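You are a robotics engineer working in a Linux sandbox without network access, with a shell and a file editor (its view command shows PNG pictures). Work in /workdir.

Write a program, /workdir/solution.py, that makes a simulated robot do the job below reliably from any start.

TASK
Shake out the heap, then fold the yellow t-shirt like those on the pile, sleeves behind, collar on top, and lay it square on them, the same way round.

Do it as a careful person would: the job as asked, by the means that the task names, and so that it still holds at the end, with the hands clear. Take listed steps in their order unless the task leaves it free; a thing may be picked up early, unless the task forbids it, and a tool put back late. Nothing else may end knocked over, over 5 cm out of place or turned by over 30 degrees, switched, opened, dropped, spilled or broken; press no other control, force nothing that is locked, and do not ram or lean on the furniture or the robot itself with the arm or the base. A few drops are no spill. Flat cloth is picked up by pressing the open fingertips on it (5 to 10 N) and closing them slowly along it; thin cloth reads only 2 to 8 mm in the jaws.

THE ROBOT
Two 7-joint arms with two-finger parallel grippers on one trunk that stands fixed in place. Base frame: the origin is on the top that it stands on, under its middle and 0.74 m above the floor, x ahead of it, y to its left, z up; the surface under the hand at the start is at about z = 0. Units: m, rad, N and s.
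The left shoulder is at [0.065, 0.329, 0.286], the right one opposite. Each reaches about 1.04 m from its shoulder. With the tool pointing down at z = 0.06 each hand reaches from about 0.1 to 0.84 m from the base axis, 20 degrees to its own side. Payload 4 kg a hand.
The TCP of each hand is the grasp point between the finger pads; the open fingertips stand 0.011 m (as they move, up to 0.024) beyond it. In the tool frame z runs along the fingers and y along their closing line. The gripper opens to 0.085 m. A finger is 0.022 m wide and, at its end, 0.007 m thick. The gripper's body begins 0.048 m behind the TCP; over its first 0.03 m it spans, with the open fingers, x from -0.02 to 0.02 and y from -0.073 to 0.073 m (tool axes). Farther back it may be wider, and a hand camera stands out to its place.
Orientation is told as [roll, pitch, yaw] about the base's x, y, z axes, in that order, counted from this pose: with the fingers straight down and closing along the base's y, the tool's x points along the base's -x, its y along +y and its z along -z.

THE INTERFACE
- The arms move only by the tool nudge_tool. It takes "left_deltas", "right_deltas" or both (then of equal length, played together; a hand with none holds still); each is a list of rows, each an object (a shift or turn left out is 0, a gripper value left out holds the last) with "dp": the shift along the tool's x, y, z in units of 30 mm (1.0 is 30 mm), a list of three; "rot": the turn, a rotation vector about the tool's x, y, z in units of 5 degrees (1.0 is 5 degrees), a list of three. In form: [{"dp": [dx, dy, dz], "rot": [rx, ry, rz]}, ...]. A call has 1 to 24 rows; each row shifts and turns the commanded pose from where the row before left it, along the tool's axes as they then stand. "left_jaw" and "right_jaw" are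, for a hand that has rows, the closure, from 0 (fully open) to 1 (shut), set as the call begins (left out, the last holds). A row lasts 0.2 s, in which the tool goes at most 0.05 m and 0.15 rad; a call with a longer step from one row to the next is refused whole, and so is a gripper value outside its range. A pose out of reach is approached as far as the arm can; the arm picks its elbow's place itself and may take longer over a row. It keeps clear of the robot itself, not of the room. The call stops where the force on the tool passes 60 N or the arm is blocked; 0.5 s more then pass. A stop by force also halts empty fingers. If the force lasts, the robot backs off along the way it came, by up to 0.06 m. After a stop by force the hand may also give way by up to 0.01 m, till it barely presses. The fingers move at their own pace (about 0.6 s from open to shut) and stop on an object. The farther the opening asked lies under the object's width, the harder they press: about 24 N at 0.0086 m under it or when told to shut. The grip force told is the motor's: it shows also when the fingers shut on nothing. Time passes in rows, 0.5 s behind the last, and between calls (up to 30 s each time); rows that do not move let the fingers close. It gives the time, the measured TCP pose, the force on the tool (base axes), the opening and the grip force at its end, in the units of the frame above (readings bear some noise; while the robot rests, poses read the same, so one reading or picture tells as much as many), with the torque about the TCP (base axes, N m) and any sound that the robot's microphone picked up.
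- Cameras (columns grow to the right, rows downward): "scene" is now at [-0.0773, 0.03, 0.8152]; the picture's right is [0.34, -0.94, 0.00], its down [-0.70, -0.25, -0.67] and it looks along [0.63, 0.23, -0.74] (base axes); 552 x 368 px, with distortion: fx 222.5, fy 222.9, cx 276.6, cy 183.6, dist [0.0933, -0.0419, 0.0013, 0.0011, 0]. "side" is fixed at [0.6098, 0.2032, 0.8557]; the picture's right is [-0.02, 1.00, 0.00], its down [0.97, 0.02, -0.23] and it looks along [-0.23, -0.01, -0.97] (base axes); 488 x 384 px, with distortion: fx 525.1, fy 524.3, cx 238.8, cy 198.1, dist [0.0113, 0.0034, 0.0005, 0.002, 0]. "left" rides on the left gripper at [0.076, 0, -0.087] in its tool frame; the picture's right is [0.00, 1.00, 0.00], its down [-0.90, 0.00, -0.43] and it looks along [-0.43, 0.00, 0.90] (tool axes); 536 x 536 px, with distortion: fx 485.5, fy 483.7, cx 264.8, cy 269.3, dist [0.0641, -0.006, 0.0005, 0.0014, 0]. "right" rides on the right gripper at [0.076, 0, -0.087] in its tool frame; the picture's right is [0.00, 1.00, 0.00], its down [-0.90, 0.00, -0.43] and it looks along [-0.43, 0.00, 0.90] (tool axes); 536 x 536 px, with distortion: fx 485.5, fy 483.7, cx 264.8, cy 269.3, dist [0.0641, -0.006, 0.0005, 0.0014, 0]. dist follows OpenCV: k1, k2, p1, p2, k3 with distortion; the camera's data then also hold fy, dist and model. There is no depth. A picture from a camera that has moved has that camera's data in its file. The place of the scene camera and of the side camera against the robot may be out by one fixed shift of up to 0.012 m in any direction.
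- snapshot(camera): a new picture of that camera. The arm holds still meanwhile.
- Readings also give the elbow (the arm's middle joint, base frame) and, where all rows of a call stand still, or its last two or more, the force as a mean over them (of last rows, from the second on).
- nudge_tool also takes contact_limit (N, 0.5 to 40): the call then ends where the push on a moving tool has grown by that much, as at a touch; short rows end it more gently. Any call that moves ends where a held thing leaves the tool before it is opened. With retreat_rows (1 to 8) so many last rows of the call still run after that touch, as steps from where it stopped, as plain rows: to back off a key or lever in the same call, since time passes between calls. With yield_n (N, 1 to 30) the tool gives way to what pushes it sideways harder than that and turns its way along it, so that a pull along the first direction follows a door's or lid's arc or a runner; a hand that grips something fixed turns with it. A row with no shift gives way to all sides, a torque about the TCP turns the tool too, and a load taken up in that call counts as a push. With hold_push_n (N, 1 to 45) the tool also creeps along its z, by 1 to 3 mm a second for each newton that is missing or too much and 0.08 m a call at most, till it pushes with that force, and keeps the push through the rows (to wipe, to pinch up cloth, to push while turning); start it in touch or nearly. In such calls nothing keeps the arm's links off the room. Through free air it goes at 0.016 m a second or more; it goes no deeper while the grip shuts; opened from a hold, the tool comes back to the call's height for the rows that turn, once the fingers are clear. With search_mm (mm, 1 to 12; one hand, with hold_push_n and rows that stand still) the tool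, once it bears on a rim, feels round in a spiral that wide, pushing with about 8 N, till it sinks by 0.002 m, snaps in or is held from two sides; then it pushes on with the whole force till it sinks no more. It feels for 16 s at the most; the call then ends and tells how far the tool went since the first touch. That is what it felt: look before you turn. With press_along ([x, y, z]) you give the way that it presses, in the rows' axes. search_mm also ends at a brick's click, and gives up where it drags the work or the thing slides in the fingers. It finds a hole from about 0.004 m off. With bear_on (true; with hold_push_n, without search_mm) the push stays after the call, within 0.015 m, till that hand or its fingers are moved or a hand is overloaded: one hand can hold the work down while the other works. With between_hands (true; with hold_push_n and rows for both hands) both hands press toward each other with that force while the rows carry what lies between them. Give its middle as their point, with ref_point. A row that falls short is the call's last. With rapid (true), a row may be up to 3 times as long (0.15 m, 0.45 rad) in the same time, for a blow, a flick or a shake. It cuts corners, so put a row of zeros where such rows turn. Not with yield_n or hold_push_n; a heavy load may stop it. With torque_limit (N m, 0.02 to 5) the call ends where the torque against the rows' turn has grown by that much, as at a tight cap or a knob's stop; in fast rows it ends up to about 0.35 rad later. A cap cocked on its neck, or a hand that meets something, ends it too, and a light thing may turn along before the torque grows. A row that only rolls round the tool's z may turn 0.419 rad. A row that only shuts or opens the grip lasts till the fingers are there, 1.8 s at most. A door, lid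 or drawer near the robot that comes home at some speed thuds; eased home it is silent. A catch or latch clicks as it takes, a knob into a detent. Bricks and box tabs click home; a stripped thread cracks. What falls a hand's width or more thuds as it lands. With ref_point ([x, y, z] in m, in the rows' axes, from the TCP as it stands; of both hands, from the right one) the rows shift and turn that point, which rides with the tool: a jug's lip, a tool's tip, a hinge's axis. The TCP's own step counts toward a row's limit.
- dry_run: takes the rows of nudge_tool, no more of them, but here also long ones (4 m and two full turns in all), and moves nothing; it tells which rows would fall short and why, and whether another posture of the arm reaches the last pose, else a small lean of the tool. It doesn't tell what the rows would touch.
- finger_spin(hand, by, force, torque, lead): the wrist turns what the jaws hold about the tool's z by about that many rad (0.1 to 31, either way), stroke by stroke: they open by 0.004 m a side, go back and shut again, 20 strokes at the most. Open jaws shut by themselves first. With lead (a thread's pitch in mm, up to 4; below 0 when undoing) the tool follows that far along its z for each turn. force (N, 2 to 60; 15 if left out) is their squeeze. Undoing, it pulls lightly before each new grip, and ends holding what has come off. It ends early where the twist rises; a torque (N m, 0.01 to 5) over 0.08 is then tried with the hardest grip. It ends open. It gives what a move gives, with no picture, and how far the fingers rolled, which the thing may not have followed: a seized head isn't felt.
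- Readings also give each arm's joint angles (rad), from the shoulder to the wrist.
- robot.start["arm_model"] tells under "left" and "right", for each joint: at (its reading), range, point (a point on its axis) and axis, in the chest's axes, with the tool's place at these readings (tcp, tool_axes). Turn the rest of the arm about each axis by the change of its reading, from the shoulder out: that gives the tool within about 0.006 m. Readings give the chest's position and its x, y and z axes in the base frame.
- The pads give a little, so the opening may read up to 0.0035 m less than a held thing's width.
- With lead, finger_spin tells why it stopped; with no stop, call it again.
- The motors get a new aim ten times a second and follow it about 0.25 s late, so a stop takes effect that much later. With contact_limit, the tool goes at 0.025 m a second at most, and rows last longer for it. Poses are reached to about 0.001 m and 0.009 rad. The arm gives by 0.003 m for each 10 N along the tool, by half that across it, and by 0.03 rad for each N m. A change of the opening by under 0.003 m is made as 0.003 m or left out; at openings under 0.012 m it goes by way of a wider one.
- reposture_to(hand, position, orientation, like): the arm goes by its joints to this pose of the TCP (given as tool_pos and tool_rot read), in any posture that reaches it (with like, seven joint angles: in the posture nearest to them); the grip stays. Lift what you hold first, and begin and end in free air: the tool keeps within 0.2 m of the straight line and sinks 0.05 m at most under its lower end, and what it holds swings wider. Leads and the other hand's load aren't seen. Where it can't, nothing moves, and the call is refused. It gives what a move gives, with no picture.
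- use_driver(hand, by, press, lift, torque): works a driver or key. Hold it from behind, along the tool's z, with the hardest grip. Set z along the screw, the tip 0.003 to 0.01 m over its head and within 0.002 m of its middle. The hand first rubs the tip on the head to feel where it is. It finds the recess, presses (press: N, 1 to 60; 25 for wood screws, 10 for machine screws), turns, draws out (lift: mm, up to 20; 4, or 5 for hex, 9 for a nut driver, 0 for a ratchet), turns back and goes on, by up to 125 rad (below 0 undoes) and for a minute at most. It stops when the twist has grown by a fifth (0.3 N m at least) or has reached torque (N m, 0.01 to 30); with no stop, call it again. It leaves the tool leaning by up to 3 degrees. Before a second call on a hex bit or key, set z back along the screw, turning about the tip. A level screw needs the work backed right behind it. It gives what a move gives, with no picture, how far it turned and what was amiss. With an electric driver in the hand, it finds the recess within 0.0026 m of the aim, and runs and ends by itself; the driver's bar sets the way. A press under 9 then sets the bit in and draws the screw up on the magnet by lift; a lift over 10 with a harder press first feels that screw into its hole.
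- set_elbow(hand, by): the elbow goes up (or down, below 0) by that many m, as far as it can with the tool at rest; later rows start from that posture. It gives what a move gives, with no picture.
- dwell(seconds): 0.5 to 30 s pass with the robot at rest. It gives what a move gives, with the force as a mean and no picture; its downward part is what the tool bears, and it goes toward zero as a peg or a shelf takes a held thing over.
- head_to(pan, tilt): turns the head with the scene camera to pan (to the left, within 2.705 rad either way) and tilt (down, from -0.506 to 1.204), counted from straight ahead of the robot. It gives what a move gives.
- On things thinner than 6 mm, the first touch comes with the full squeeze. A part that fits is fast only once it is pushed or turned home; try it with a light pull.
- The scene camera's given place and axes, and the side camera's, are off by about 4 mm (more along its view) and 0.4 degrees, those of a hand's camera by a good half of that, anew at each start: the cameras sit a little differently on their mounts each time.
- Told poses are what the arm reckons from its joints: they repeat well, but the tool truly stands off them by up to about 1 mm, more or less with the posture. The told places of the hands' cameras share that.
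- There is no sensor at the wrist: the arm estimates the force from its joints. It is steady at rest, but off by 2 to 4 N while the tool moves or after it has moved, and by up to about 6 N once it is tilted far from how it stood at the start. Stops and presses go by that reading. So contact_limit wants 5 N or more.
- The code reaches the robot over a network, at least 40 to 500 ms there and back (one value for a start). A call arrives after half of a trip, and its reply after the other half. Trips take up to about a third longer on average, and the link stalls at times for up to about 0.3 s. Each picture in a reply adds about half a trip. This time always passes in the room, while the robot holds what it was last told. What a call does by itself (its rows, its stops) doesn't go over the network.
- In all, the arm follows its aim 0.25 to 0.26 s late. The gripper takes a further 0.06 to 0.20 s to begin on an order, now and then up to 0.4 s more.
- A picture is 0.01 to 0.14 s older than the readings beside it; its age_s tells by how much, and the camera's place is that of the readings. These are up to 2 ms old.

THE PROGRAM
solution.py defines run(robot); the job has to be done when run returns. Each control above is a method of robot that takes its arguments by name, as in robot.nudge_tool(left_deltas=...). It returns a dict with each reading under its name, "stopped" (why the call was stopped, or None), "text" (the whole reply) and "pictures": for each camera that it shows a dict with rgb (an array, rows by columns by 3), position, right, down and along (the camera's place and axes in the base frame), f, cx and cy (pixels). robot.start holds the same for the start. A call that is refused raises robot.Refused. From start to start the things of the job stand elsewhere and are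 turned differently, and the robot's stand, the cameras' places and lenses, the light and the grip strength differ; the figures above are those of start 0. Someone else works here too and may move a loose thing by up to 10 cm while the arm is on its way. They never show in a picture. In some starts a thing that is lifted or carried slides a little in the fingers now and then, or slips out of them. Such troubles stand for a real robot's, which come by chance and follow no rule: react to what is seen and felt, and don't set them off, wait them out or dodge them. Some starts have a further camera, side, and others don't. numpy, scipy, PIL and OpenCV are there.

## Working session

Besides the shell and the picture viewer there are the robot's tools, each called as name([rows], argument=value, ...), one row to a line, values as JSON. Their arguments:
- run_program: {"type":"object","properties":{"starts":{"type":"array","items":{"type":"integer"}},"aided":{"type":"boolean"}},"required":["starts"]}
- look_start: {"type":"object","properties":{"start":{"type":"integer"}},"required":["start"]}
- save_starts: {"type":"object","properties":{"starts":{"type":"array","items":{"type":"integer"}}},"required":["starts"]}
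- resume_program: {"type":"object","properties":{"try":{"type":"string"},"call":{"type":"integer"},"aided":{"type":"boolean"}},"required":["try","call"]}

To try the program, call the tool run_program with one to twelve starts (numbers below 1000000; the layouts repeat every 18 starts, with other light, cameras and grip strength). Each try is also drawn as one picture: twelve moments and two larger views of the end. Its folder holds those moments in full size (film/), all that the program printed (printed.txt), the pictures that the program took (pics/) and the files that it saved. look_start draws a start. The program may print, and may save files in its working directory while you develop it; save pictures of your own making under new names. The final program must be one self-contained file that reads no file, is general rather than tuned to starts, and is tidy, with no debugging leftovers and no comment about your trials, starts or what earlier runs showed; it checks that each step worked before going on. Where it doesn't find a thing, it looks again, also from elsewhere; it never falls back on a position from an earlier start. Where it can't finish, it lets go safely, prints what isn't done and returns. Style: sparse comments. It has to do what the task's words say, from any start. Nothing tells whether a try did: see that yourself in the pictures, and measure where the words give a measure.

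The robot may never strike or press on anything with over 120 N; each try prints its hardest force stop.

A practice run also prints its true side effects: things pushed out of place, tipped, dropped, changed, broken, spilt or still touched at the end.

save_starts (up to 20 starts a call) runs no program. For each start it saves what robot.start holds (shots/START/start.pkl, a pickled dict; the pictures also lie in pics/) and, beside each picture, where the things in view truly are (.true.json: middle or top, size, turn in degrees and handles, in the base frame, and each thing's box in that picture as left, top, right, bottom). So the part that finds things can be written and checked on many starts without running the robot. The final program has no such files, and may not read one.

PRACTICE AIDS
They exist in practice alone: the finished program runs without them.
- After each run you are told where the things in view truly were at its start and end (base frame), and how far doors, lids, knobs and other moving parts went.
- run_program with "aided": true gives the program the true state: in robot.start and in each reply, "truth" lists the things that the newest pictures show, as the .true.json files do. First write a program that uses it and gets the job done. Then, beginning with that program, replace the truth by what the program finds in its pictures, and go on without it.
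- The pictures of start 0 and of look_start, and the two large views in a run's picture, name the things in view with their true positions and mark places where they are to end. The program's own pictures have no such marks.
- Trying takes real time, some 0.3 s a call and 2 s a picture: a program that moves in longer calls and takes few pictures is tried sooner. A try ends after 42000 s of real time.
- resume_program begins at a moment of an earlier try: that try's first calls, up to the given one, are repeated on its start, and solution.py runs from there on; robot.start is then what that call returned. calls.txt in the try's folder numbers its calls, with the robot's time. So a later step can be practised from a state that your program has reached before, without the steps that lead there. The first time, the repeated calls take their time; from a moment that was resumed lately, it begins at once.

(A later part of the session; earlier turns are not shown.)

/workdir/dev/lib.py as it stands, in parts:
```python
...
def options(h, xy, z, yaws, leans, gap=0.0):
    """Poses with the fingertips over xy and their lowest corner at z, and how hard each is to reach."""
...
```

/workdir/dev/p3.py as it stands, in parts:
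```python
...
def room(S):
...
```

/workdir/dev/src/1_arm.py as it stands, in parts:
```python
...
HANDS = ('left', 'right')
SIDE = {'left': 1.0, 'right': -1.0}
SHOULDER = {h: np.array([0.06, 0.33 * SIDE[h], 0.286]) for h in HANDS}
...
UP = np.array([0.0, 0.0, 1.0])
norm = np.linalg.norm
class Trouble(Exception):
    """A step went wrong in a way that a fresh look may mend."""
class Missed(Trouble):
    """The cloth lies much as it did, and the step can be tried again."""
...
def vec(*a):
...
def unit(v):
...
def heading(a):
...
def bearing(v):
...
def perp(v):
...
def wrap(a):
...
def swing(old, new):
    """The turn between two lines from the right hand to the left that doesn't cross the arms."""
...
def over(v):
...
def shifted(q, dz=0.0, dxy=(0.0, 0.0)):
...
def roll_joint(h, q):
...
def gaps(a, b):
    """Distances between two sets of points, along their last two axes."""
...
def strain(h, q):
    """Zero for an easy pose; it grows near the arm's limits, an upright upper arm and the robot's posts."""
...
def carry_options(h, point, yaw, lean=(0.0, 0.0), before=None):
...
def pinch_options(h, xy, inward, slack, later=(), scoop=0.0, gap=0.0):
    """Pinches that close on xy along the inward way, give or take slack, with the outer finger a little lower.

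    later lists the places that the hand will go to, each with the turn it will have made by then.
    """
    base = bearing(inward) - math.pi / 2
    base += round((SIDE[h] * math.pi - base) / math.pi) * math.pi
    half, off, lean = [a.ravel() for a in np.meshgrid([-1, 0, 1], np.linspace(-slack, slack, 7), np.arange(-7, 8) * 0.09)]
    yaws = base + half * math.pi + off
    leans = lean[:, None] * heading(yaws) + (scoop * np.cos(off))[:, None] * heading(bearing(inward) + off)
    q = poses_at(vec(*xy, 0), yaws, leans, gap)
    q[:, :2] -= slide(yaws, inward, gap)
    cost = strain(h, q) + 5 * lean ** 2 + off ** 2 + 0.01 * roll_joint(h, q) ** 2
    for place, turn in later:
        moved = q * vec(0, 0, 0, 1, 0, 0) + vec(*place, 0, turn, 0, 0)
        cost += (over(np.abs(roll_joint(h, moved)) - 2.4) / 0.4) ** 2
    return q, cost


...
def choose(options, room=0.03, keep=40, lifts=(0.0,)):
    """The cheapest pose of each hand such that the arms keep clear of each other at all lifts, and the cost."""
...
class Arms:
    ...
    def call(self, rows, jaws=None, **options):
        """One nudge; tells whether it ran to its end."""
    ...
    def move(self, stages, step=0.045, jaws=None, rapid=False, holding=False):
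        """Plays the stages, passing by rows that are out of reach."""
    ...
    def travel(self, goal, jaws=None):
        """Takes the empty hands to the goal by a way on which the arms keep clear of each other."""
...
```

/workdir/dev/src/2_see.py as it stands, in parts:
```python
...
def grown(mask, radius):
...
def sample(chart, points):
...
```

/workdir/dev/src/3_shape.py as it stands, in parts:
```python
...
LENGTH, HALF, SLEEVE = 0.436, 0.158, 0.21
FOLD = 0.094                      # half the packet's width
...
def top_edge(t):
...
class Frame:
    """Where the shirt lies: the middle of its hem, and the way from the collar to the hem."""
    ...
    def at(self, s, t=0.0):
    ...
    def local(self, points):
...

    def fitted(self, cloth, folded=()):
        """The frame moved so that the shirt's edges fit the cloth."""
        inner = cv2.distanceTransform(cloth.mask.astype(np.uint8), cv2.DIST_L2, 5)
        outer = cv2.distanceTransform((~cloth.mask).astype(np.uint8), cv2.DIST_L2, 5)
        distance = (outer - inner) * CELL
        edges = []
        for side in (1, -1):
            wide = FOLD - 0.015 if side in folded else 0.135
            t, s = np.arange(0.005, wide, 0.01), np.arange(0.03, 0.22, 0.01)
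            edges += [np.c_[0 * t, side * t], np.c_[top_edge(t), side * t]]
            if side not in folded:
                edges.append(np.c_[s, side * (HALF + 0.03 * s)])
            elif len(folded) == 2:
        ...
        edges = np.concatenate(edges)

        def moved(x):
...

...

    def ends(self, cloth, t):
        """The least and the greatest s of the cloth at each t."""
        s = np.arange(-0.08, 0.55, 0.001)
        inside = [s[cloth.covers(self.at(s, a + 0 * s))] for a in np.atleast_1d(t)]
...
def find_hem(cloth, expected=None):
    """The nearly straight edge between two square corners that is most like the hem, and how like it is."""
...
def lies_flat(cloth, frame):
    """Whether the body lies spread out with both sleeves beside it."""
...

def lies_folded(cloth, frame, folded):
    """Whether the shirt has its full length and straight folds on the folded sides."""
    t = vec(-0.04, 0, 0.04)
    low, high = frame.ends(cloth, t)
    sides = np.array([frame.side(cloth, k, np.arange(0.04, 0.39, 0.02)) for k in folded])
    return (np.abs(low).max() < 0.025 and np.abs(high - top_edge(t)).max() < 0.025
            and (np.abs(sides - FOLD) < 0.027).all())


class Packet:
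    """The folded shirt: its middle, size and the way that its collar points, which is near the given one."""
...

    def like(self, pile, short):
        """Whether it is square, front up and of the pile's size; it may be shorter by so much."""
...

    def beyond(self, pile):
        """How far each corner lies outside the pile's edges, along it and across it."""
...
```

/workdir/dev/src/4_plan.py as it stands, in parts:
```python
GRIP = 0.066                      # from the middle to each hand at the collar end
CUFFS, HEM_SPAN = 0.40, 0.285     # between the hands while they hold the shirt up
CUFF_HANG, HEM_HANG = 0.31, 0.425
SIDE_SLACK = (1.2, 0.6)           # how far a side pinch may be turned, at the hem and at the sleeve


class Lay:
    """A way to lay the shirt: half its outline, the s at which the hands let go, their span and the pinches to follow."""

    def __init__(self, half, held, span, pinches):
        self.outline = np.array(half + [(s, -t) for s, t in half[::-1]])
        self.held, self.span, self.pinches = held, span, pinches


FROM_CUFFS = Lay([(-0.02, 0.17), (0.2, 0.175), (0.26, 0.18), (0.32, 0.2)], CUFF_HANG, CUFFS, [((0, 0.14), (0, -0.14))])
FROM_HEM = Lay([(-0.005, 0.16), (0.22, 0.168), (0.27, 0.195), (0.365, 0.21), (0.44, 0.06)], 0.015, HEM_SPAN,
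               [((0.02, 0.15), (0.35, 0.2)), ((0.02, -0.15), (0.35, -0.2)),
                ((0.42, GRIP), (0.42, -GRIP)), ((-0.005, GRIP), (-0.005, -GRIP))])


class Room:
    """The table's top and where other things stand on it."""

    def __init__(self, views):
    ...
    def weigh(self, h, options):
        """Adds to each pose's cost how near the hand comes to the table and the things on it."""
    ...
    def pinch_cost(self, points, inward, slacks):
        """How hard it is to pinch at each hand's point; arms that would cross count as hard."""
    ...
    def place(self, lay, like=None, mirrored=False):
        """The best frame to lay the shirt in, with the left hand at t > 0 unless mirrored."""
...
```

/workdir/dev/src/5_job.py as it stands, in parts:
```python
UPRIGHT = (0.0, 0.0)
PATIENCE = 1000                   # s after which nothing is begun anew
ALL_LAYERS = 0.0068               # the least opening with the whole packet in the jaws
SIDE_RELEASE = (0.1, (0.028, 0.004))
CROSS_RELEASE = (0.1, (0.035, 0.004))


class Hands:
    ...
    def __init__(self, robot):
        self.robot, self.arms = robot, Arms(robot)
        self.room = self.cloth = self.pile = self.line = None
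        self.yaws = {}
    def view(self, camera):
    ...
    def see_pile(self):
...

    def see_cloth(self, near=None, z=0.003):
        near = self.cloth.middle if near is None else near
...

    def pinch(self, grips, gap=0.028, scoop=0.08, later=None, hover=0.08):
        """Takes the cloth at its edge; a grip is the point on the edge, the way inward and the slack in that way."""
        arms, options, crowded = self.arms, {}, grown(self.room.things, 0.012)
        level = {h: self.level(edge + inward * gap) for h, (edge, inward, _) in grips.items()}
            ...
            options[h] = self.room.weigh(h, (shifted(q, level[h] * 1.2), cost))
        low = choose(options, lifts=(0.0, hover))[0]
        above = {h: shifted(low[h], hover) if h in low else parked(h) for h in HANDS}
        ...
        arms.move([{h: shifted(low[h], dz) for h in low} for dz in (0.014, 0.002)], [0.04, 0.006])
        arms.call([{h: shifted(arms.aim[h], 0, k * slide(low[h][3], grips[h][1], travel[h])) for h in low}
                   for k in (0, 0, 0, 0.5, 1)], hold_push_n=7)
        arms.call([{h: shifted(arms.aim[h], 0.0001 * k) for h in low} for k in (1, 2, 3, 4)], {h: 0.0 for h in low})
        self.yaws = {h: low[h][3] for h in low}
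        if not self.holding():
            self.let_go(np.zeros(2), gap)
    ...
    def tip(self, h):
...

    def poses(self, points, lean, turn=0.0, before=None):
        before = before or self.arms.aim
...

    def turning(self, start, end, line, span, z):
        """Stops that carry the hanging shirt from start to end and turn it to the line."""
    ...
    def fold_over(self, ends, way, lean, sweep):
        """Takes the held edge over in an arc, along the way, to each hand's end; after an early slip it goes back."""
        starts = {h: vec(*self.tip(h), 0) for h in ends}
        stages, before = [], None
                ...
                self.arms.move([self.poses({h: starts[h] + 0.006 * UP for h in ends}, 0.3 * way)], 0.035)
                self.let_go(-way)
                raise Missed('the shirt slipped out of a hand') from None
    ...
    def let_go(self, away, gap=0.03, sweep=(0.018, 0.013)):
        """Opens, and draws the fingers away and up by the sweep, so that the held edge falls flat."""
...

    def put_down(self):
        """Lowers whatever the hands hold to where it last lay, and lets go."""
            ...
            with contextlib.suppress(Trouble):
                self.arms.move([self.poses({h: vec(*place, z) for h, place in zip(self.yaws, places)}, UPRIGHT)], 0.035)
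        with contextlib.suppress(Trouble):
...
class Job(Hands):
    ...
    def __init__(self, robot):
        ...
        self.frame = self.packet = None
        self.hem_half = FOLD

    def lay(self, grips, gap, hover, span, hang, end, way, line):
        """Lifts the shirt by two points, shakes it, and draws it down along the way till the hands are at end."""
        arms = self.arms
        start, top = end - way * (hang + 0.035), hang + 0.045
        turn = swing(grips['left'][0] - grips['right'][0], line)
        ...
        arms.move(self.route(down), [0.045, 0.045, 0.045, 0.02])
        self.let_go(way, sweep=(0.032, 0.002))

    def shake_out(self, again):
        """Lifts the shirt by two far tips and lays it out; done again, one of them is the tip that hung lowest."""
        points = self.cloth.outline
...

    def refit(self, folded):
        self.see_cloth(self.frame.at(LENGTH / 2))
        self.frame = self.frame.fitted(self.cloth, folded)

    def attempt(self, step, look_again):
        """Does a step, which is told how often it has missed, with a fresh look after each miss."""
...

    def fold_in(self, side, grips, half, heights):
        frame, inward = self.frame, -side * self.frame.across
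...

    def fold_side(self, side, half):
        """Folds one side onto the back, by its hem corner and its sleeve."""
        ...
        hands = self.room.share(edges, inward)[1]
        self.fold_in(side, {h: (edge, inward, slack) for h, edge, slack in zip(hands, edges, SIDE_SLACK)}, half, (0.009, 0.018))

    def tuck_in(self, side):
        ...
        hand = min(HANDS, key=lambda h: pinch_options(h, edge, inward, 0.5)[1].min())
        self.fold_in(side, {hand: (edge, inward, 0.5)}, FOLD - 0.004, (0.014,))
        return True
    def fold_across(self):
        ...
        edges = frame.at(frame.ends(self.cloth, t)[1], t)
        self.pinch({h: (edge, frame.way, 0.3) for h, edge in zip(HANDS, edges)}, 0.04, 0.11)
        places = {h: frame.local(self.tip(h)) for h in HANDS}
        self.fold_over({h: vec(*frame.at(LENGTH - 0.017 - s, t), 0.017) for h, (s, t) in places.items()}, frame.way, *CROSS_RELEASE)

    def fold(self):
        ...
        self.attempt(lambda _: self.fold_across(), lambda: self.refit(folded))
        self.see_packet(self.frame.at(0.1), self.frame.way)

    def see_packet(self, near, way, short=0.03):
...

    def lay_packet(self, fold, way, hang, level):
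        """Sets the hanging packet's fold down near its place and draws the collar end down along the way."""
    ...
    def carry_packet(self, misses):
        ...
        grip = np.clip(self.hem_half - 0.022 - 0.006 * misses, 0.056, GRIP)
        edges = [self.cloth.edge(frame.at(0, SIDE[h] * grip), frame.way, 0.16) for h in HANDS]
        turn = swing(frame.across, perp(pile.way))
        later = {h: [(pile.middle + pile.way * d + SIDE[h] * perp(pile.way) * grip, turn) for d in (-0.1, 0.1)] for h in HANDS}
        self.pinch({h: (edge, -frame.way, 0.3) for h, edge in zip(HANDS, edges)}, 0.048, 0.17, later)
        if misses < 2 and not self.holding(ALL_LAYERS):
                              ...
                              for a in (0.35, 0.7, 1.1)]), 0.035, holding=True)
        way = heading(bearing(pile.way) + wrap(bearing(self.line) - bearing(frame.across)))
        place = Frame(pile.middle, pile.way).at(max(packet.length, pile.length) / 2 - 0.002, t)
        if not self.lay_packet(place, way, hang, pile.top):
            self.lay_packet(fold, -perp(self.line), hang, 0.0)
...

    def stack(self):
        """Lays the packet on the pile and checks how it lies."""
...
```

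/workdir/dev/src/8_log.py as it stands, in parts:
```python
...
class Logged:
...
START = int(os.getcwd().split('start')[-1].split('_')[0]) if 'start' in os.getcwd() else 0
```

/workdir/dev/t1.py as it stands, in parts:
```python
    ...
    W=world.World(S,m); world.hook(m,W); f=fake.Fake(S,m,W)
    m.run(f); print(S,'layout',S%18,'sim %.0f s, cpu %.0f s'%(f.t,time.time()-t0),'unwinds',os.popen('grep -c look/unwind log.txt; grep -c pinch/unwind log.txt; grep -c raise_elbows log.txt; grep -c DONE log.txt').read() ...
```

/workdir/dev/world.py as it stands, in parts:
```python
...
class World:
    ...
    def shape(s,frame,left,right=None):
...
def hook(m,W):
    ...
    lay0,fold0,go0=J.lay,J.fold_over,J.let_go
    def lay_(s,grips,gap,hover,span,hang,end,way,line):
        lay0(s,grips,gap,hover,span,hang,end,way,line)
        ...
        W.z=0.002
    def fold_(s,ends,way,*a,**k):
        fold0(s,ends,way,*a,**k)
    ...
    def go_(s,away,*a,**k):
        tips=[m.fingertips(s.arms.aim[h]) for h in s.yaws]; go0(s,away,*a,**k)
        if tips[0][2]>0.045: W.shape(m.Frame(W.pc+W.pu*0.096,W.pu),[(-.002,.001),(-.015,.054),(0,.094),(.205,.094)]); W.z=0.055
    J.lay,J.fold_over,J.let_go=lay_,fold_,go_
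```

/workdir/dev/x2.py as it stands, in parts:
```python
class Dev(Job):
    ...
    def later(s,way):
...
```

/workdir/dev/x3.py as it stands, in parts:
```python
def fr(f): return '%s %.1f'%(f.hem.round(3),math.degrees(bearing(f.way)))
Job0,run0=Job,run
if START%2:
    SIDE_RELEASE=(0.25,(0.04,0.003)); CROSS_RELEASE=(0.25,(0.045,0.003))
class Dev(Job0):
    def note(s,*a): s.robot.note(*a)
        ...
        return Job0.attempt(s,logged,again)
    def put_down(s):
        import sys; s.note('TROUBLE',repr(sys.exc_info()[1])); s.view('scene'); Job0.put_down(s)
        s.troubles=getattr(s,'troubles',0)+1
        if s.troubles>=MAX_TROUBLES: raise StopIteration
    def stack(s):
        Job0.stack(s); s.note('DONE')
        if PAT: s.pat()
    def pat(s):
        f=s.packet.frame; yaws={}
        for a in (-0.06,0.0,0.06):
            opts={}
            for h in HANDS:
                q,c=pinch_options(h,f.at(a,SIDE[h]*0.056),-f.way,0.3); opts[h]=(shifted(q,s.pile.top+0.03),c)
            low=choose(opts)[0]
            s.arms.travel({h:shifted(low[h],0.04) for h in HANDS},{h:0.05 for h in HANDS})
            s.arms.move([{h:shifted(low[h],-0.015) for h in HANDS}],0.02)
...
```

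```bash
cd /workdir/dev; mkdir -p old/src011 && cp src/* x3.py old/src011/
python3 - <<'EOF'
def edit(p,pairs):
    s=open(p).read()
    for a,b in pairs:
        if isinstance(a,tuple): i=s.index(a[0]); j=s.index(a[1],i) if a[1] else len(s); s=s[:i]+b+s[j:]
        else: assert s.count(a)==1,(a,s.count(a)); s=s.replace(a,b)
    open(p,'w').write(s)
edit('src/1_arm.py',[("""    cost = strain(h, q) + 5 * lean ** 2 + off ** 2 + 0.01 * roll_joint(h, q) ** 2
""","""    roll = roll_joint(h, q)
    cost = strain(h, q) + 5 * lean ** 2 + off ** 2 + 0.01 * roll ** 2 + (over(np.abs(roll + 2 * SIDE[h] * off) - 2.4) / 0.4) ** 2
""")])
edit('src/3_shape.py',[(("def lies_folded","class Packet"),'''def lies_folded(cloth, frame, folded):
    """Whether the shirt has its full length and straight folds on the folded sides; the hem's half may be narrower."""
    t, s = vec(-0.04, 0, 0.04), np.arange(0.04, 0.39, 0.02)
    low, high = frame.ends(cloth, t)
    wider = np.array([frame.side(cloth, k, s) for k in folded]) - FOLD
    return (np.abs(low).max() < 0.03 and np.abs(high - top_edge(t)).max() < 0.03
            and wider.max() < 0.027 and (wider > np.where(s < 0.2, -0.042, -0.03)).all())


'''),(("    def like(","    def beyond"),'''    def like(self, pile, slack):
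        """Whether it is square, front up and of the pile's size, give or take slack."""
        return (self.face_up and self.fill > 0.8
                and max(abs(self.width - pile.width), abs(self.length - pile.length)) < slack)

''')])
edit('src/4_plan.py',[("CUFFS, HEM_SPAN = 0.40, 0.285     # between the hands while they hold the shirt up\nCUFF_HANG, HEM_HANG = 0.31, 0.425\n",""),
(("class Lay:","class Room"),'''class Lay:
    """A way to lay the shirt: half its outline, the s of the hands, their span, its hanging length and the next pinches."""

    def __init__(self, half, held, span, hang, pinches):
        self.outline = np.array(half + [(s, -t) for s, t in half[::-1]])
        self.held, self.span, self.hang, self.pinches = held, span, hang, pinches


AT_HEM = [((0, 0.14), (0, -0.14))]
FLAT = [(-0.005, 0.16), (0.22, 0.168), (0.27, 0.195), (0.365, 0.21), (0.44, 0.06)]
FROM_CUFFS = Lay([(-0.02, 0.17), (0.2, 0.175), (0.26, 0.18), (0.32, 0.2)], 0.31, 0.40, 0.31, AT_HEM)
FROM_COLLAR = Lay(FLAT, 0.42, 0.125, 0.42, AT_HEM)
FROM_HEM = Lay(FLAT, 0.015, 0.285, 0.425, [((0.02, 0.15), (0.35, 0.2)), ((0.02, -0.15), (0.35, -0.2)),
                                           ((0.42, GRIP), (0.42, -GRIP)), ((-0.005, GRIP), (-0.005, -GRIP))])


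''')])
edit('src/5_job.py',[
("PATIENCE = 1000 ","PATIENCE = 750  "),
("SIDE_RELEASE = (0.1, (0.028, 0.004))\nCROSS_RELEASE = (0.1, (0.035, 0.004))\n","SIDE_RELEASE = (0.3, (0.018, 0.013))\nHEM_HEIGHT = 0.012\nCROSS_RELEASE = (0.1, (0.04, 0.004))\nCROSS_HEIGHT = 0.017\n"),
("self.room = self.cloth = self.pile = self.line = None","self.room = self.cloth = self.pile = self.line = self.collar = None"),
(("        arms, options, crowded =","        low = choose(options"),'''        arms, options = self.arms, {}
        crowded, off_pile = grown(self.room.things, 0.012), grown(~self.pile.mask, 0.008)
        level = {h: self.level(edge + inward * gap) for h, (edge, inward, _) in grips.items()}
        for h, (edge, inward, slack) in grips.items():
            edges = edge + inward * np.arange(0, 0.031 if level[h] else 0.016, 0.005)[:, None]
            bad = sample(off_pile, edges + inward * gap) if level[h] else sample(crowded, edges - inward * 0.007)
            q, cost = pinch_options(h, edges[-1 if bad.all() else bad.argmin()] + inward * (gap - 0.003), inward, slack,
                                    later[h] if later else (), 0.0 if level[h] else 0.08, gap)
            options[h] = self.room.weigh(h, (shifted(q, level[h] * 1.1), cost))
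'''),
("def pinch(self, grips, gap=0.028, scoop=0.08, later=None","def pinch(self, grips, gap=0.028, later=None"),
("""grips[h][1], travel[h])) for h in low}
                   for k in (0, 0, 0, 0.5, 1)], hold_push_n=7)""","""grips[h][1], gap)) for h in low}
                   for k in [0] * (8 if any(level.values()) else 3) + [0.5, 1]], hold_push_n=7)"""),
("        self.yaws = {h: low[h][3] for h in low}\n","        self.yaws, self.collar = {h: low[h][3] for h in low}, None\n"),
(("    def poses(self","    def turning("),'''    def poses(self, targets, before=None):
        """Poses of the holding hands; a target is a point for the fingertips, the turn since the pinch and a lean."""
        before = before or self.arms.aim
        return choose({h: self.room.weigh(h, carry_options(h, point, self.yaws[h] + turn, lean, before[h]))
                       for h, (point, turn, lean) in targets.items()}, 0.02)[0]

    def route(self, stops):
        """Stages for both hands on one edge; a stop is its middle, the line to the left hand, span, height and lean."""
        stages, before = [], None
        for middle, line, span, z, lean in stops:
            before = self.poses({h: (vec(*(middle + SIDE[h] * line * span / 2), z), swing(self.line, line), lean)
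                                 for h in HANDS}, before)
            stages.append(before)
        return stages

'''),
(("        starts = {h: vec(*self.tip(h), 0) for h in ends}","                self.let_go(-way)"),'''        starts, pinched = {h: vec(*self.tip(h), 0) for h in ends}, {h: self.arms.aim[h] for h in ends}

        def target(h, k):
            ahead, rise = (1 - math.cos(k * math.pi)) / 2, 0.42 * math.sin(k * math.pi)
            point = starts[h] + (ends[h] - starts[h]) * vec(ahead, ahead, k) + UP * rise * norm(ends[h] - starts[h])
            # The fold mirrors the cloth in the jaws, so a hand that pinched askew turns as far the other way.
            turn = -wrap(2 * (self.yaws[h] - bearing(perp(way)))) * ahead
            return point, turn, pinched[h][4:] @ heading(self.yaws[h]) * heading(self.yaws[h] + turn) - way * lean * k * k

        stages = []
        for k in np.arange(1, 7) / 6:
            stages.append(self.poses({h: target(h, k) for h in ends}, stages[-1] if stages else None))
        try:
            self.arms.move(stages, 0.035, holding=True)
        except Slipped:
            if all(norm(self.tip(h) - starts[h][:2]) < 3 * norm(self.tip(h) - ends[h][:2]) for h in ends):
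                self.arms.move([{h: shifted(q, 0.006) for h, q in pinched.items()}], 0.035)
'''),
("self.poses({h: vec(*place, z) for h, place in zip(self.yaws, places)}, UPRIGHT)], 0.035)","self.poses({h: (vec(*place, z), 0, UPRIGHT) for h, place in zip(self.yaws, places)})], 0.035)"),
(("        self.hem_half = FOLD\n","        start, top = end"),'''        self.hem_half, self.hem_length = FOLD, LENGTH / 2

    def lay(self, grips, gap, hover, lay, frame, line):
        """Lifts the shirt by two points, shakes it, and draws it down into the frame, with the left hand along the line."""
        arms, span, hang = self.arms, lay.span, lay.hang
        end, way = frame.at(lay.held), frame.way * np.sign(LENGTH / 2 - lay.held)
'''),
("""        self.let_go(way, sweep=(0.032, 0.002))
""","""        self.let_go(way, sweep=(0.032, 0.002))
        self.frame = frame
        self.see_cloth(frame.at(hang / 2))
"""),
(("    def shake_out(","    def refit("),'''    def lay_out(self, grips, gap, lay):
        """Lays the shirt so that its hem can be taken next."""
        frame = self.room.place(lay, self.room.place(FROM_HEM))
        self.lay(grips, gap, 0.13, lay, frame, frame.across)

    def shake_out(self, again):
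        """Lifts the shirt by two far tips; done again, one of them is the tip that hung lowest."""
        points = self.cloth.outline
        left, right = (over(norm(points - SHOULDER[h][:2], axis=1) - 0.82) for h in HANDS)
        score = gaps(points, points) - 5 * (left[:, None] + right) - (points[:, None, 1] < points[:, 1])
        if again:
            low = points @ self.frame.way
            score += 2 * np.maximum(low[:, None], low)
        a, b = points[list(np.unravel_index(score.argmax(), score.shape))]
        self.lay_out({'left': (a, unit(b - a), 0.5), 'right': (b, unit(a - b), 0.5)}, 0.035, FROM_CUFFS)

    def lay_from_collar(self):
        """Lifts the shirt by its collar, so that folds fall open and the seams come back to the sides."""
        collar, self.collar = self.collar, None
        edges = [self.cloth.edge(collar.at(0.1, k * 0.056), collar.way, 0.15) for k in (1, -1)]
        if any(edge is None for edge in edges):
            raise Missed('the shirt has been moved')
        edges = min((edges, edges[::-1]), key=lambda e: self.room.pinch_cost(dict(zip(HANDS, e)), collar.way, (0.5, 0.5)))
        self.lay_out({h: (edge, -collar.way, 0.5) for h, edge in zip(HANDS, edges)}, 0.022, FROM_COLLAR)

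    def lay_from_hem(self, hem, flip):
        """Lifts the shirt by its hem's corners and lays it flat, the other side up if asked; tells whether it could."""
        edges = {}
        for side in (1, -1):
            corner = self.cloth.tip(hem.at(0, side * HALF), hem.way + side * hem.across, 0.05) - side * hem.across * 0.016
            edge = self.cloth.edge(corner - hem.way * 0.03, hem.way, 0.05)
            edges[side] = corner if edge is None else edge
        direct = -1 if flip else 1
        cost, side = min((8 * (k != direct) + self.room.pinch_cost({h: edges[k * SIDE[h]] for h in HANDS}, hem.way, (0.5, 0.5)), k)
                         for k in (1, -1))
        if cost > 30:
            return False
        frame = self.room.place(FROM_HEM, mirrored=side != direct)
        self.lay({h: (edges[side * SIDE[h]], -hem.way, 0.5) for h in HANDS}, 0.03, 0.08, FROM_HEM, frame, frame.across * side * direct)
        return True

    def spread(self):
        """Shakes the shirt out and gets it to lie flat on its front."""
        self.frame, done = None, []
        self.see_cloth(z=self.level(self.cloth.middle) + 0.003)
        for left in range(9, -1, -1):
            hem, score = find_hem(self.cloth, self.frame)
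            opened_out = self.cloth.area > 0.11
            found = score > 0.75 and (opened_out or done[-1:] != ['hem'])
            if found:
                self.frame = hem.fitted(self.cloth)
                face_up = self.cloth.motif > 0.0012 and self.frame.local(self.cloth.outline)[0].max() > 0.39
                if lies_flat(self.cloth, self.frame) and not face_up and self.frame.way[0] > -0.1:
                    return
                if done[-2:] == ['hem', 'hem']:
                    self.collar = self.frame.other_end()
            if not left or self.arms.last['time'] > PATIENCE:
                break
            try:
                if self.collar:
                    self.lay_from_collar()
                    done.append('collar')
                elif found and self.lay_from_hem(hem, face_up):
                    done.append('hem')
                else:
                    self.shake_out(done[-1:] == ['tips'])
                    done.append('tips')
            except Missed:
                self.see_cloth(z=self.level(self.cloth.middle) + 0.003)
        raise Trouble('the shirt would not lie flat')

'''),
("""        self.frame = self.frame.fitted(self.cloth, folded)
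""","""        self.frame = self.frame.fitted(self.cloth, folded)
        self.collar = self.frame.other_end()
"""),
(("    def fold_in(","    def fold_side("),'''    def fold_in(self, side, grips, ends):
        """Folds a side in; an end is how far from the middle a hand's part is folded, and the height at which it lets go."""
        frame, inward = self.frame, -side * self.frame.across
        self.pinch(grips)
        self.fold_over({h: vec(*(self.tip(h) + inward * 2 * max(side * frame.local(self.tip(h))[1] - half, 0.018)), z)
                        for h, (half, z) in zip(grips, ends)}, inward, *SIDE_RELEASE)

'''),
("for h, edge, slack in zip(hands, edges, SIDE_SLACK)}, half, (0.009, 0.018))","for h, edge, slack in zip(hands, edges, SIDE_SLACK)},\n                     [(half + 0.003, HEM_HEIGHT), (half + 0.008, 0.018)])"),
("FOLD - 0.004, (0.014,))","[(FOLD + 0.005, 0.014)])"),
("for h, edge in zip(HANDS, edges)}, 0.04, 0.11)","for h, edge in zip(HANDS, edges)}, 0.04)"),
("frame.at(LENGTH - 0.017 - s, t), 0.017)","frame.at(LENGTH - 0.031 - s, t), CROSS_HEIGHT)"),
(("        self.see_packet(self.frame.at(0.1), self.frame.way)\n","    def lay_packet("),'''
    def see_packet(self, near, way, slack):
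        self.see_cloth(near, self.level(near) + 0.015)
        self.packet = Packet(self.cloth, way)
        self.collar = Frame(self.packet.middle + self.packet.way * self.packet.length / 2, self.packet.way)
        if not self.packet.like(self.pile, slack):
            raise Trouble('the folded shirt is not like those on the pile')

'''),
(("        edges = [self.cloth.edge(frame.at(0, SIDE","        turn = swing(frame.across"),'''        edges = frame.ends(self.cloth, vec(grip, -grip), -0.16)[0]
        inner = max(packet.length / 2 - self.hem_length, edges.max()) + 0.036
        gap = np.clip(inner - edges.min() + 0.003, 0.048, 0.07)
'''),
("self.pinch({h: (edge, -frame.way, 0.3) for h, edge in zip(HANDS, edges)}, 0.048, 0.17, later)","self.pinch({h: (frame.at(edges.min(), SIDE[h] * grip), -frame.way, 0.3) for h in HANDS}, gap, later, scoop=0.15)"),
("        way = heading(bearing(pile.way) + wrap(bearing(self.line) - bearing(frame.across)))\n",""),
("self.lay_packet(place, way, hang","self.lay_packet(place, pile.way, hang"),
(("    def stack(",None),'''    def pat(self):
        """Presses the shirt on the pile flat."""
        arms, pile = self.arms, self.pile
        for s in (-0.06, 0.01):
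            points = {h: vec(*Frame(pile.middle, pile.way).at(s, SIDE[h] * 0.056), pile.top + 0.015) for h in HANDS}
            low = choose({h: carry_options(h, points[h], arms.aim[h][3]) for h in HANDS}, 0.02, lifts=(0.0, 0.055))[0]
            above = {h: shifted(low[h], 0.055) for h in HANDS}
            arms.move([above, low], [0.045, 0.02], {h: 0.05 for h in HANDS})
            arms.call([dict(arms.aim)] * 4, hold_push_n=5)
            arms.move([above], 0.03)

    def stack(self):
        """Lays the packet on the pile and checks how it lies."""
        def look():
            self.see_pile()
            self.see_packet(self.frame.at(0.1), self.frame.way, 0.034)

        look()
        self.hem_length = self.frame.local(self.packet.middle)[0] + self.packet.length / 2
        self.attempt(self.carry_packet, look)
        with contextlib.suppress(OutOfReach):
            self.pat()
        self.see_packet(self.pile.middle, self.pile.way, 0.027)
        if np.abs(self.packet.beyond(self.pile)).max() > 0.026:
            raise Trouble('the folded shirt is not square on the pile')
'''),
])
s=open('src/5_job.py').read()
s=s.replace("def pinch(self, grips, gap=0.028, later=None, hover=0.08):","def pinch(self, grips, gap=0.028, later=None, hover=0.08, scoop=0.08):").replace("0.0 if level[h] else 0.08, gap)","0.0 if level[h] else scoop, gap)").replace("zip(HANDS, edges)}, 0.04)","zip(HANDS, edges)}, 0.04, scoop=0.11)")
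open('src/5_job.py','w').write(s)
edit('src/3_shape.py',[("""    def ends(self, cloth, t):
        \"\"\"The least and the greatest s of the cloth at each t.\"\"\"
        s = np.arange(-0.08, 0.55, 0.001)""","""    def ends(self, cloth, t, start=-0.08):
        \"\"\"The least and the greatest s of the cloth at each t.\"\"\"
        s = np.arange(start, 0.55, 0.001)"""),
("    def fitted(self","""    def other_end(self):
        return Frame(self.at(LENGTH), -self.way)

    def fitted(self""")])
EOF
python3 - <<'EOF'
p='/workdir/dev/x3.py'; s=open(p).read()
s=s[:s.index("if START%2:")]+"""if START%2: SIDE_RELEASE=(0.1,(0.028,0.004)); HEM_HEIGHT=0.010
if START//2%2: CROSS_HEIGHT=0.012
"""+s[s.index("class Dev"):]
s=s[:s.index("    def lay(")]+"""    def lay(s,grips,gap,hover,lay,frame,line):
        s.note('lay span %.2f to'%lay.span,fr(frame)); Job0.lay(s,grips,gap,hover,lay,frame,line)
"""+s[s.index("    def see_cloth"):]
s=s[:s.index("    def put_down")]+"""    def put_down(s):
        import sys; s.note('TROUBLE',repr(sys.exc_info()[1])); s.view('scene'); Job0.put_down(s)
        if s.__dict__.get('again'): raise StopIteration
        s.again=True
    def fold(s):
        if s.__dict__.get('again'): s.note('FLAT AGAIN'); raise StopIteration
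        Job0.fold(s)
    def stack(s):
        Job0.stack(s); s.note('DONE')
        if REDO: raise Trouble('forced')
Job=Dev; REDO=True; PATIENCE=370
def run(robot):
    try: run0(Logged(robot))
    except StopIteration: pass
"""
open(p,'w').write(s)
p='/workdir/dev/world.py'; s=open(p).read()
s=s[:s.index("    def lay_(")]+"""    def lay_(s,grips,gap,hover,lay,frame,line):
        W.next=(lay,frame); lay0(s,grips,gap,hover,lay,frame,line)
"""+s[s.index("    def fold_("):]
s=s.replace("        if tips[0][2]>0.045:","""        if getattr(W,'next',None):
            lay,W.f=W.next; W.next=None; W.z=0.002; W.motif=False; W.done=set()
            W.shape(W.f,[(0,.158),(.2,.165),(.28,.21),(.32,.2)] if lay.hang<0.35 else FLAT if lay.span>0.2 else [(0,.15),(.3,.16),(.39,.13),(.42,.06)])
        elif tips[0][2]>0.045:""")
open(p,'w').write(s)
EOF
sed -i "s/grep -c DONE log.txt/grep -c -E \"DONE|AGAIN\" log.txt/; s/WARN|REFUSED|TROUBLE|missed\" log.txt/WARN|REFUSED|TROUBLE|missed\" log.txt | grep -v forced/" t1.py
sh mk.sh x3.py; time sh all.sh
```

```text
0 layout 0 sim 202 s, cpu 25 s unwinds ['10', '0', '0', '2'] 
1 layout 1 sim 197 s, cpu 40 s unwinds ['9', '0', '0', '2'] 
61 [86.5|19] nudge fold/fold/attempt/attempt/logged/<lambda>/fold_across/pinch/pinch/travel 9  WARN clearance 0.010
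2 layout 2 sim 201 s, cpu 52 s unwinds ['10', '0', '0', '2'] 
97 [137.1|29] nudge stack/stack/see_packet/see_packet/see_cloth/see_cloth/look/travel 11  WARN clearance 0.006
121 [173.7|41] nudge spread/spread/lay_from_collar/lay_out/lay/lay 23  WARN clearance 0.008
122 [175.8|41] nudge spread/spread/lay_from_collar/lay_out/lay/lay/let_go 7  WARN clearance 0.010
3 layout 3 sim 204 s, cpu 24 s unwinds ['10', '0', '3', '2'] 
4 layout 4 sim 199 s, cpu 35 s unwinds ['6', '0', '5', '2'] 
5 layout 5 sim 205 s, cpu 23 s unwinds ['12', '0', '1', '2'] 
59 [85.3|9] nudge fold/fold/attempt/attempt/logged/<lambda>/fold_side/fold_in/fold_over/let_go 7  WARN clearance 0.002
6 layout 6 sim 212 s, cpu 35 s unwinds ['12', '0', '2', '2'] 
123 [181.3|28] nudge spread/spread/lay_from_collar/lay_out/lay/lay/let_go 9  WARN clearance -0.009
124 [183.2|28] nudge spread/spread/lay_from_collar/lay_out/lay/lay/see_cloth/see_cloth/look/travel 6  WARN clearance 0.008
7 layout 7 sim 208 s, cpu 28 s unwinds ['11', '0', '2', '2'] 
8 layout 8 sim 200 s, cpu 46 s unwinds ['6', '0', '2', '2'] 
117 [166.9|37] nudge spread/spread/lay_from_collar/lay_out/lay/lay 23  WARN clearance 0.012
118 [169.2|37] nudge spread/spread/lay_from_collar/lay_out/lay/lay/let_go 8  WARN clearance -0.023
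119 [171.1|37] nudge spread/spread/lay_from_collar/lay_out/lay/lay/see_cloth/see_cloth/look/travel 6  WARN clearance -0.020
9 layout 9 sim 203 s, cpu 21 s unwinds ['9', '0', '3', '2'] 
87 [123.5|11] nudge stack/stack/attempt/attempt/logged/carry_packet/lay_packet 14  WARN clearance 0.011
10 layout 10 sim 207 s, cpu 32 s unwinds ['10', '0', '2', '2'] 
121 [176.3|26] nudge spread/spread/lay_from_collar/lay_out/lay/lay/let_go 7  WARN clearance -0.007
11 layout 11 sim 198 s, cpu 39 s unwinds ['8', '0', '2', '2'] 
89 [124.0|22] nudge stack/stack/attempt/attempt/logged/carry_packet/lay_packet/let_go 7  WARN clearance 0.009
90 [126.3|22] nudge stack/stack/pat 8  WARN clearance 0.010
12 layout 12 sim 205 s, cpu 25 s unwinds ['11', '0', '3', '2'] 
13 layout 13 sim 198 s, cpu 24 s unwinds ['6', '0', '5', '2'] 
14 layout 14 sim 206 s, cpu 26 s unwinds ['10', '0', '2', '2'] 
56 [81.2|11] nudge fold/fold/attempt/attempt/logged/<lambda>/fold_side/fold_in/fold_over 12  WARN clearance 0.010
57 [83.3|11] nudge fold/fold/attempt/attempt/logged/<lambda>/fold_side/fold_in/fold_over/let_go 7  WARN clearance 0.009
58 [85.2|11] nudge fold/fold/refit/refit/see_cloth/see_cloth/look/travel 6  WARN clearance 0.009
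85 [121.0|15] nudge stack/stack/attempt/attempt/logged/carry_packet/lay_packet 18  WARN clearance -0.019
90 [126.1|15] nudge stack/stack/attempt/attempt/logged/carry_packet/lay_packet 12  WARN clearance -0.002
95 [135.4|15] nudge stack/stack/pat 7  WARN clearance -0.016
15 layout 15 sim 196 s, cpu 41 s unwinds ['9', '0', '1', '2'] 
16 layout 16 sim 212 s, cpu 44 s unwinds ['11', '0', '2', '2'] 
122 [180.9|35] nudge spread/spread/lay_from_collar/lay_out/lay/lay/let_go 9  WARN clearance -0.011
123 [182.8|35] nudge spread/spread/lay_from_collar/lay_out/lay/lay/see_cloth/see_cloth/look/travel 6  WARN clearance -0.001
17 layout 17 sim 208 s, cpu 41 s unwinds ['10', '0', '2', '2'] 
123 [179.6|32] nudge spread/spread/lay_from_collar/lay_out/lay/lay/let_go 9  WARN clearance -0.007
124 [181.5|32] nudge spread/spread/lay_from_collar/lay_out/lay/lay/see_cloth/see_cloth/look/travel 6  WARN clearance -0.004
real	5m9.123s
user	8m40.451s
sys	1m21.020s
```

```bash
cd /workdir/dev; ls; wc -l src/*.py; cat x3.py; cat mk.sh; cat all.sh
```

```text
all.sh
both.sh
c1.py
c2.py
e.py
fake.py
geo.py
hm.py
kin.py
lay.py
ld.py
lg.py
lib.py
load.txt
mk.sh
mont.py
mont0.py
mont1.py
o1.py
old
p1.py
p2.py
p3.py
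pw.py
seq.py
sq.py
src
t1.py
t2.py
t3.py
t4.py
t5.py
t6.py
t7.py
t8.py
v
v1.py
v2.py
v3.py
v4.py
v5.py
vl.py
world.py
x1.py
x2.py
x3.py
  368 src/1_arm.py
  222 src/2_see.py
  139 src/3_shape.py
  115 src/4_plan.py
  449 src/5_job.py
   18 src/6_run.py
   37 src/8_log.py
 1348 total


def fr(f): return '%s %.1f'%(f.hem.round(3),math.degrees(bearing(f.way)))
Job0,run0=Job,run
if START%2: SIDE_RELEASE=(0.1,(0.028,0.004)); HEM_HEIGHT=0.010
if START//2%2: CROSS_HEIGHT=0.012
class Dev(Job0):
    def note(s,*a): s.robot.note(*a)
    def lay(s,grips,gap,hover,lay,frame,line):
        s.note('lay span %.2f to'%lay.span,fr(frame)); Job0.lay(s,grips,gap,hover,lay,frame,line)
    def see_cloth(s,*a,**k):
        Job0.see_cloth(s,*a,**k); C=s.cloth
        if not s.__dict__.get('flat'):
            hem,score=find_hem(C,s.frame); s.note('cloth area %.3f motif %.0f whole %s hem %.2f'%(C.area,C.motif*1e4,C.whole,score),*((fr(hem.fitted(C)),lies_flat(C,hem.fitted(C))) if hem else ()))
    def spread(s):
        s.flat=False; Job0.spread(s); s.flat=True
    def refit(s,folded):
        Job0.refit(s,folded); f=s.frame; S=np.arange(0.02,0.41,0.04)
        s.note('frame',fr(f),'sides',*[(f.side(s.cloth,k,S)*1000).round().astype(int) for k in (1,-1)],'ends',*(f.ends(s.cloth,np.linspace(-.066,.066,3))*1000).round().astype(int))
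    def see_pile(s):
        Job0.see_pile(s); P=s.pile; s.note('pile',P.middle.round(4),'%.1f top %.3f size %.3f %.3f'%(math.degrees(bearing(P.way)),P.top,P.length,P.width))
    def see_packet(s,*a):
        try: Job0.see_packet(s,*a)
        finally:
            P=s.packet
            if P: s.note('packet',P.middle.round(4),'%.1f size %.3f %.3f fill %.2f motif %.0f'%(math.degrees(bearing(P.way)),P.length,P.width,P.fill,s.cloth.motif*1e4),'beyond',(P.beyond(s.pile)*1000).round().astype(int).tolist() if norm(P.middle-s.pile.middle)<0.1 else '')
    def pinch(s,*a,**k):
        try: Job0.pinch(s,*a,**k)
        except Missed as e: s.note('missed',e); raise
    def misfit(s,*a):
        r=Job0.misfit(s,*a)
        if r>0.0003: s.note('misfit',a[0],'%.0f'%(r*1e4))
        return r
    def attempt(s,step,again):
        def logged(n):
            try: return step(n)
            except Missed as e: s.note('attempt missed',e); raise
        return Job0.attempt(s,logged,again)
    def put_down(s):
        import sys; s.note('TROUBLE',repr(sys.exc_info()[1])); s.view('scene'); Job0.put_down(s)
        if s.__dict__.get('again'): raise StopIteration
        s.again=True
    def fold(s):
        if s.__dict__.get('again'): s.note('FLAT AGAIN'); raise StopIteration
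        Job0.fold(s)
    def stack(s):
        Job0.stack(s); s.note('DONE')
        if REDO: raise Trouble('forced')
Job=Dev; REDO=True; PATIENCE=370
def run(robot):
    try: run0(Logged(robot))
    except StopIteration: pass
cat /workdir/dev/src/[1-8]*.py /workdir/dev/$1 > /workdir/solution.py
python3 t1.py 0 1 2 3 4 5 6 7 8 > /tmp/a.txt 2>&1 & python3 t1.py 9 10 11 12 13 14 15 16 17 > /tmp/b.txt 2>&1; wait; cat /tmp/a.txt /tmp/b.txt
```

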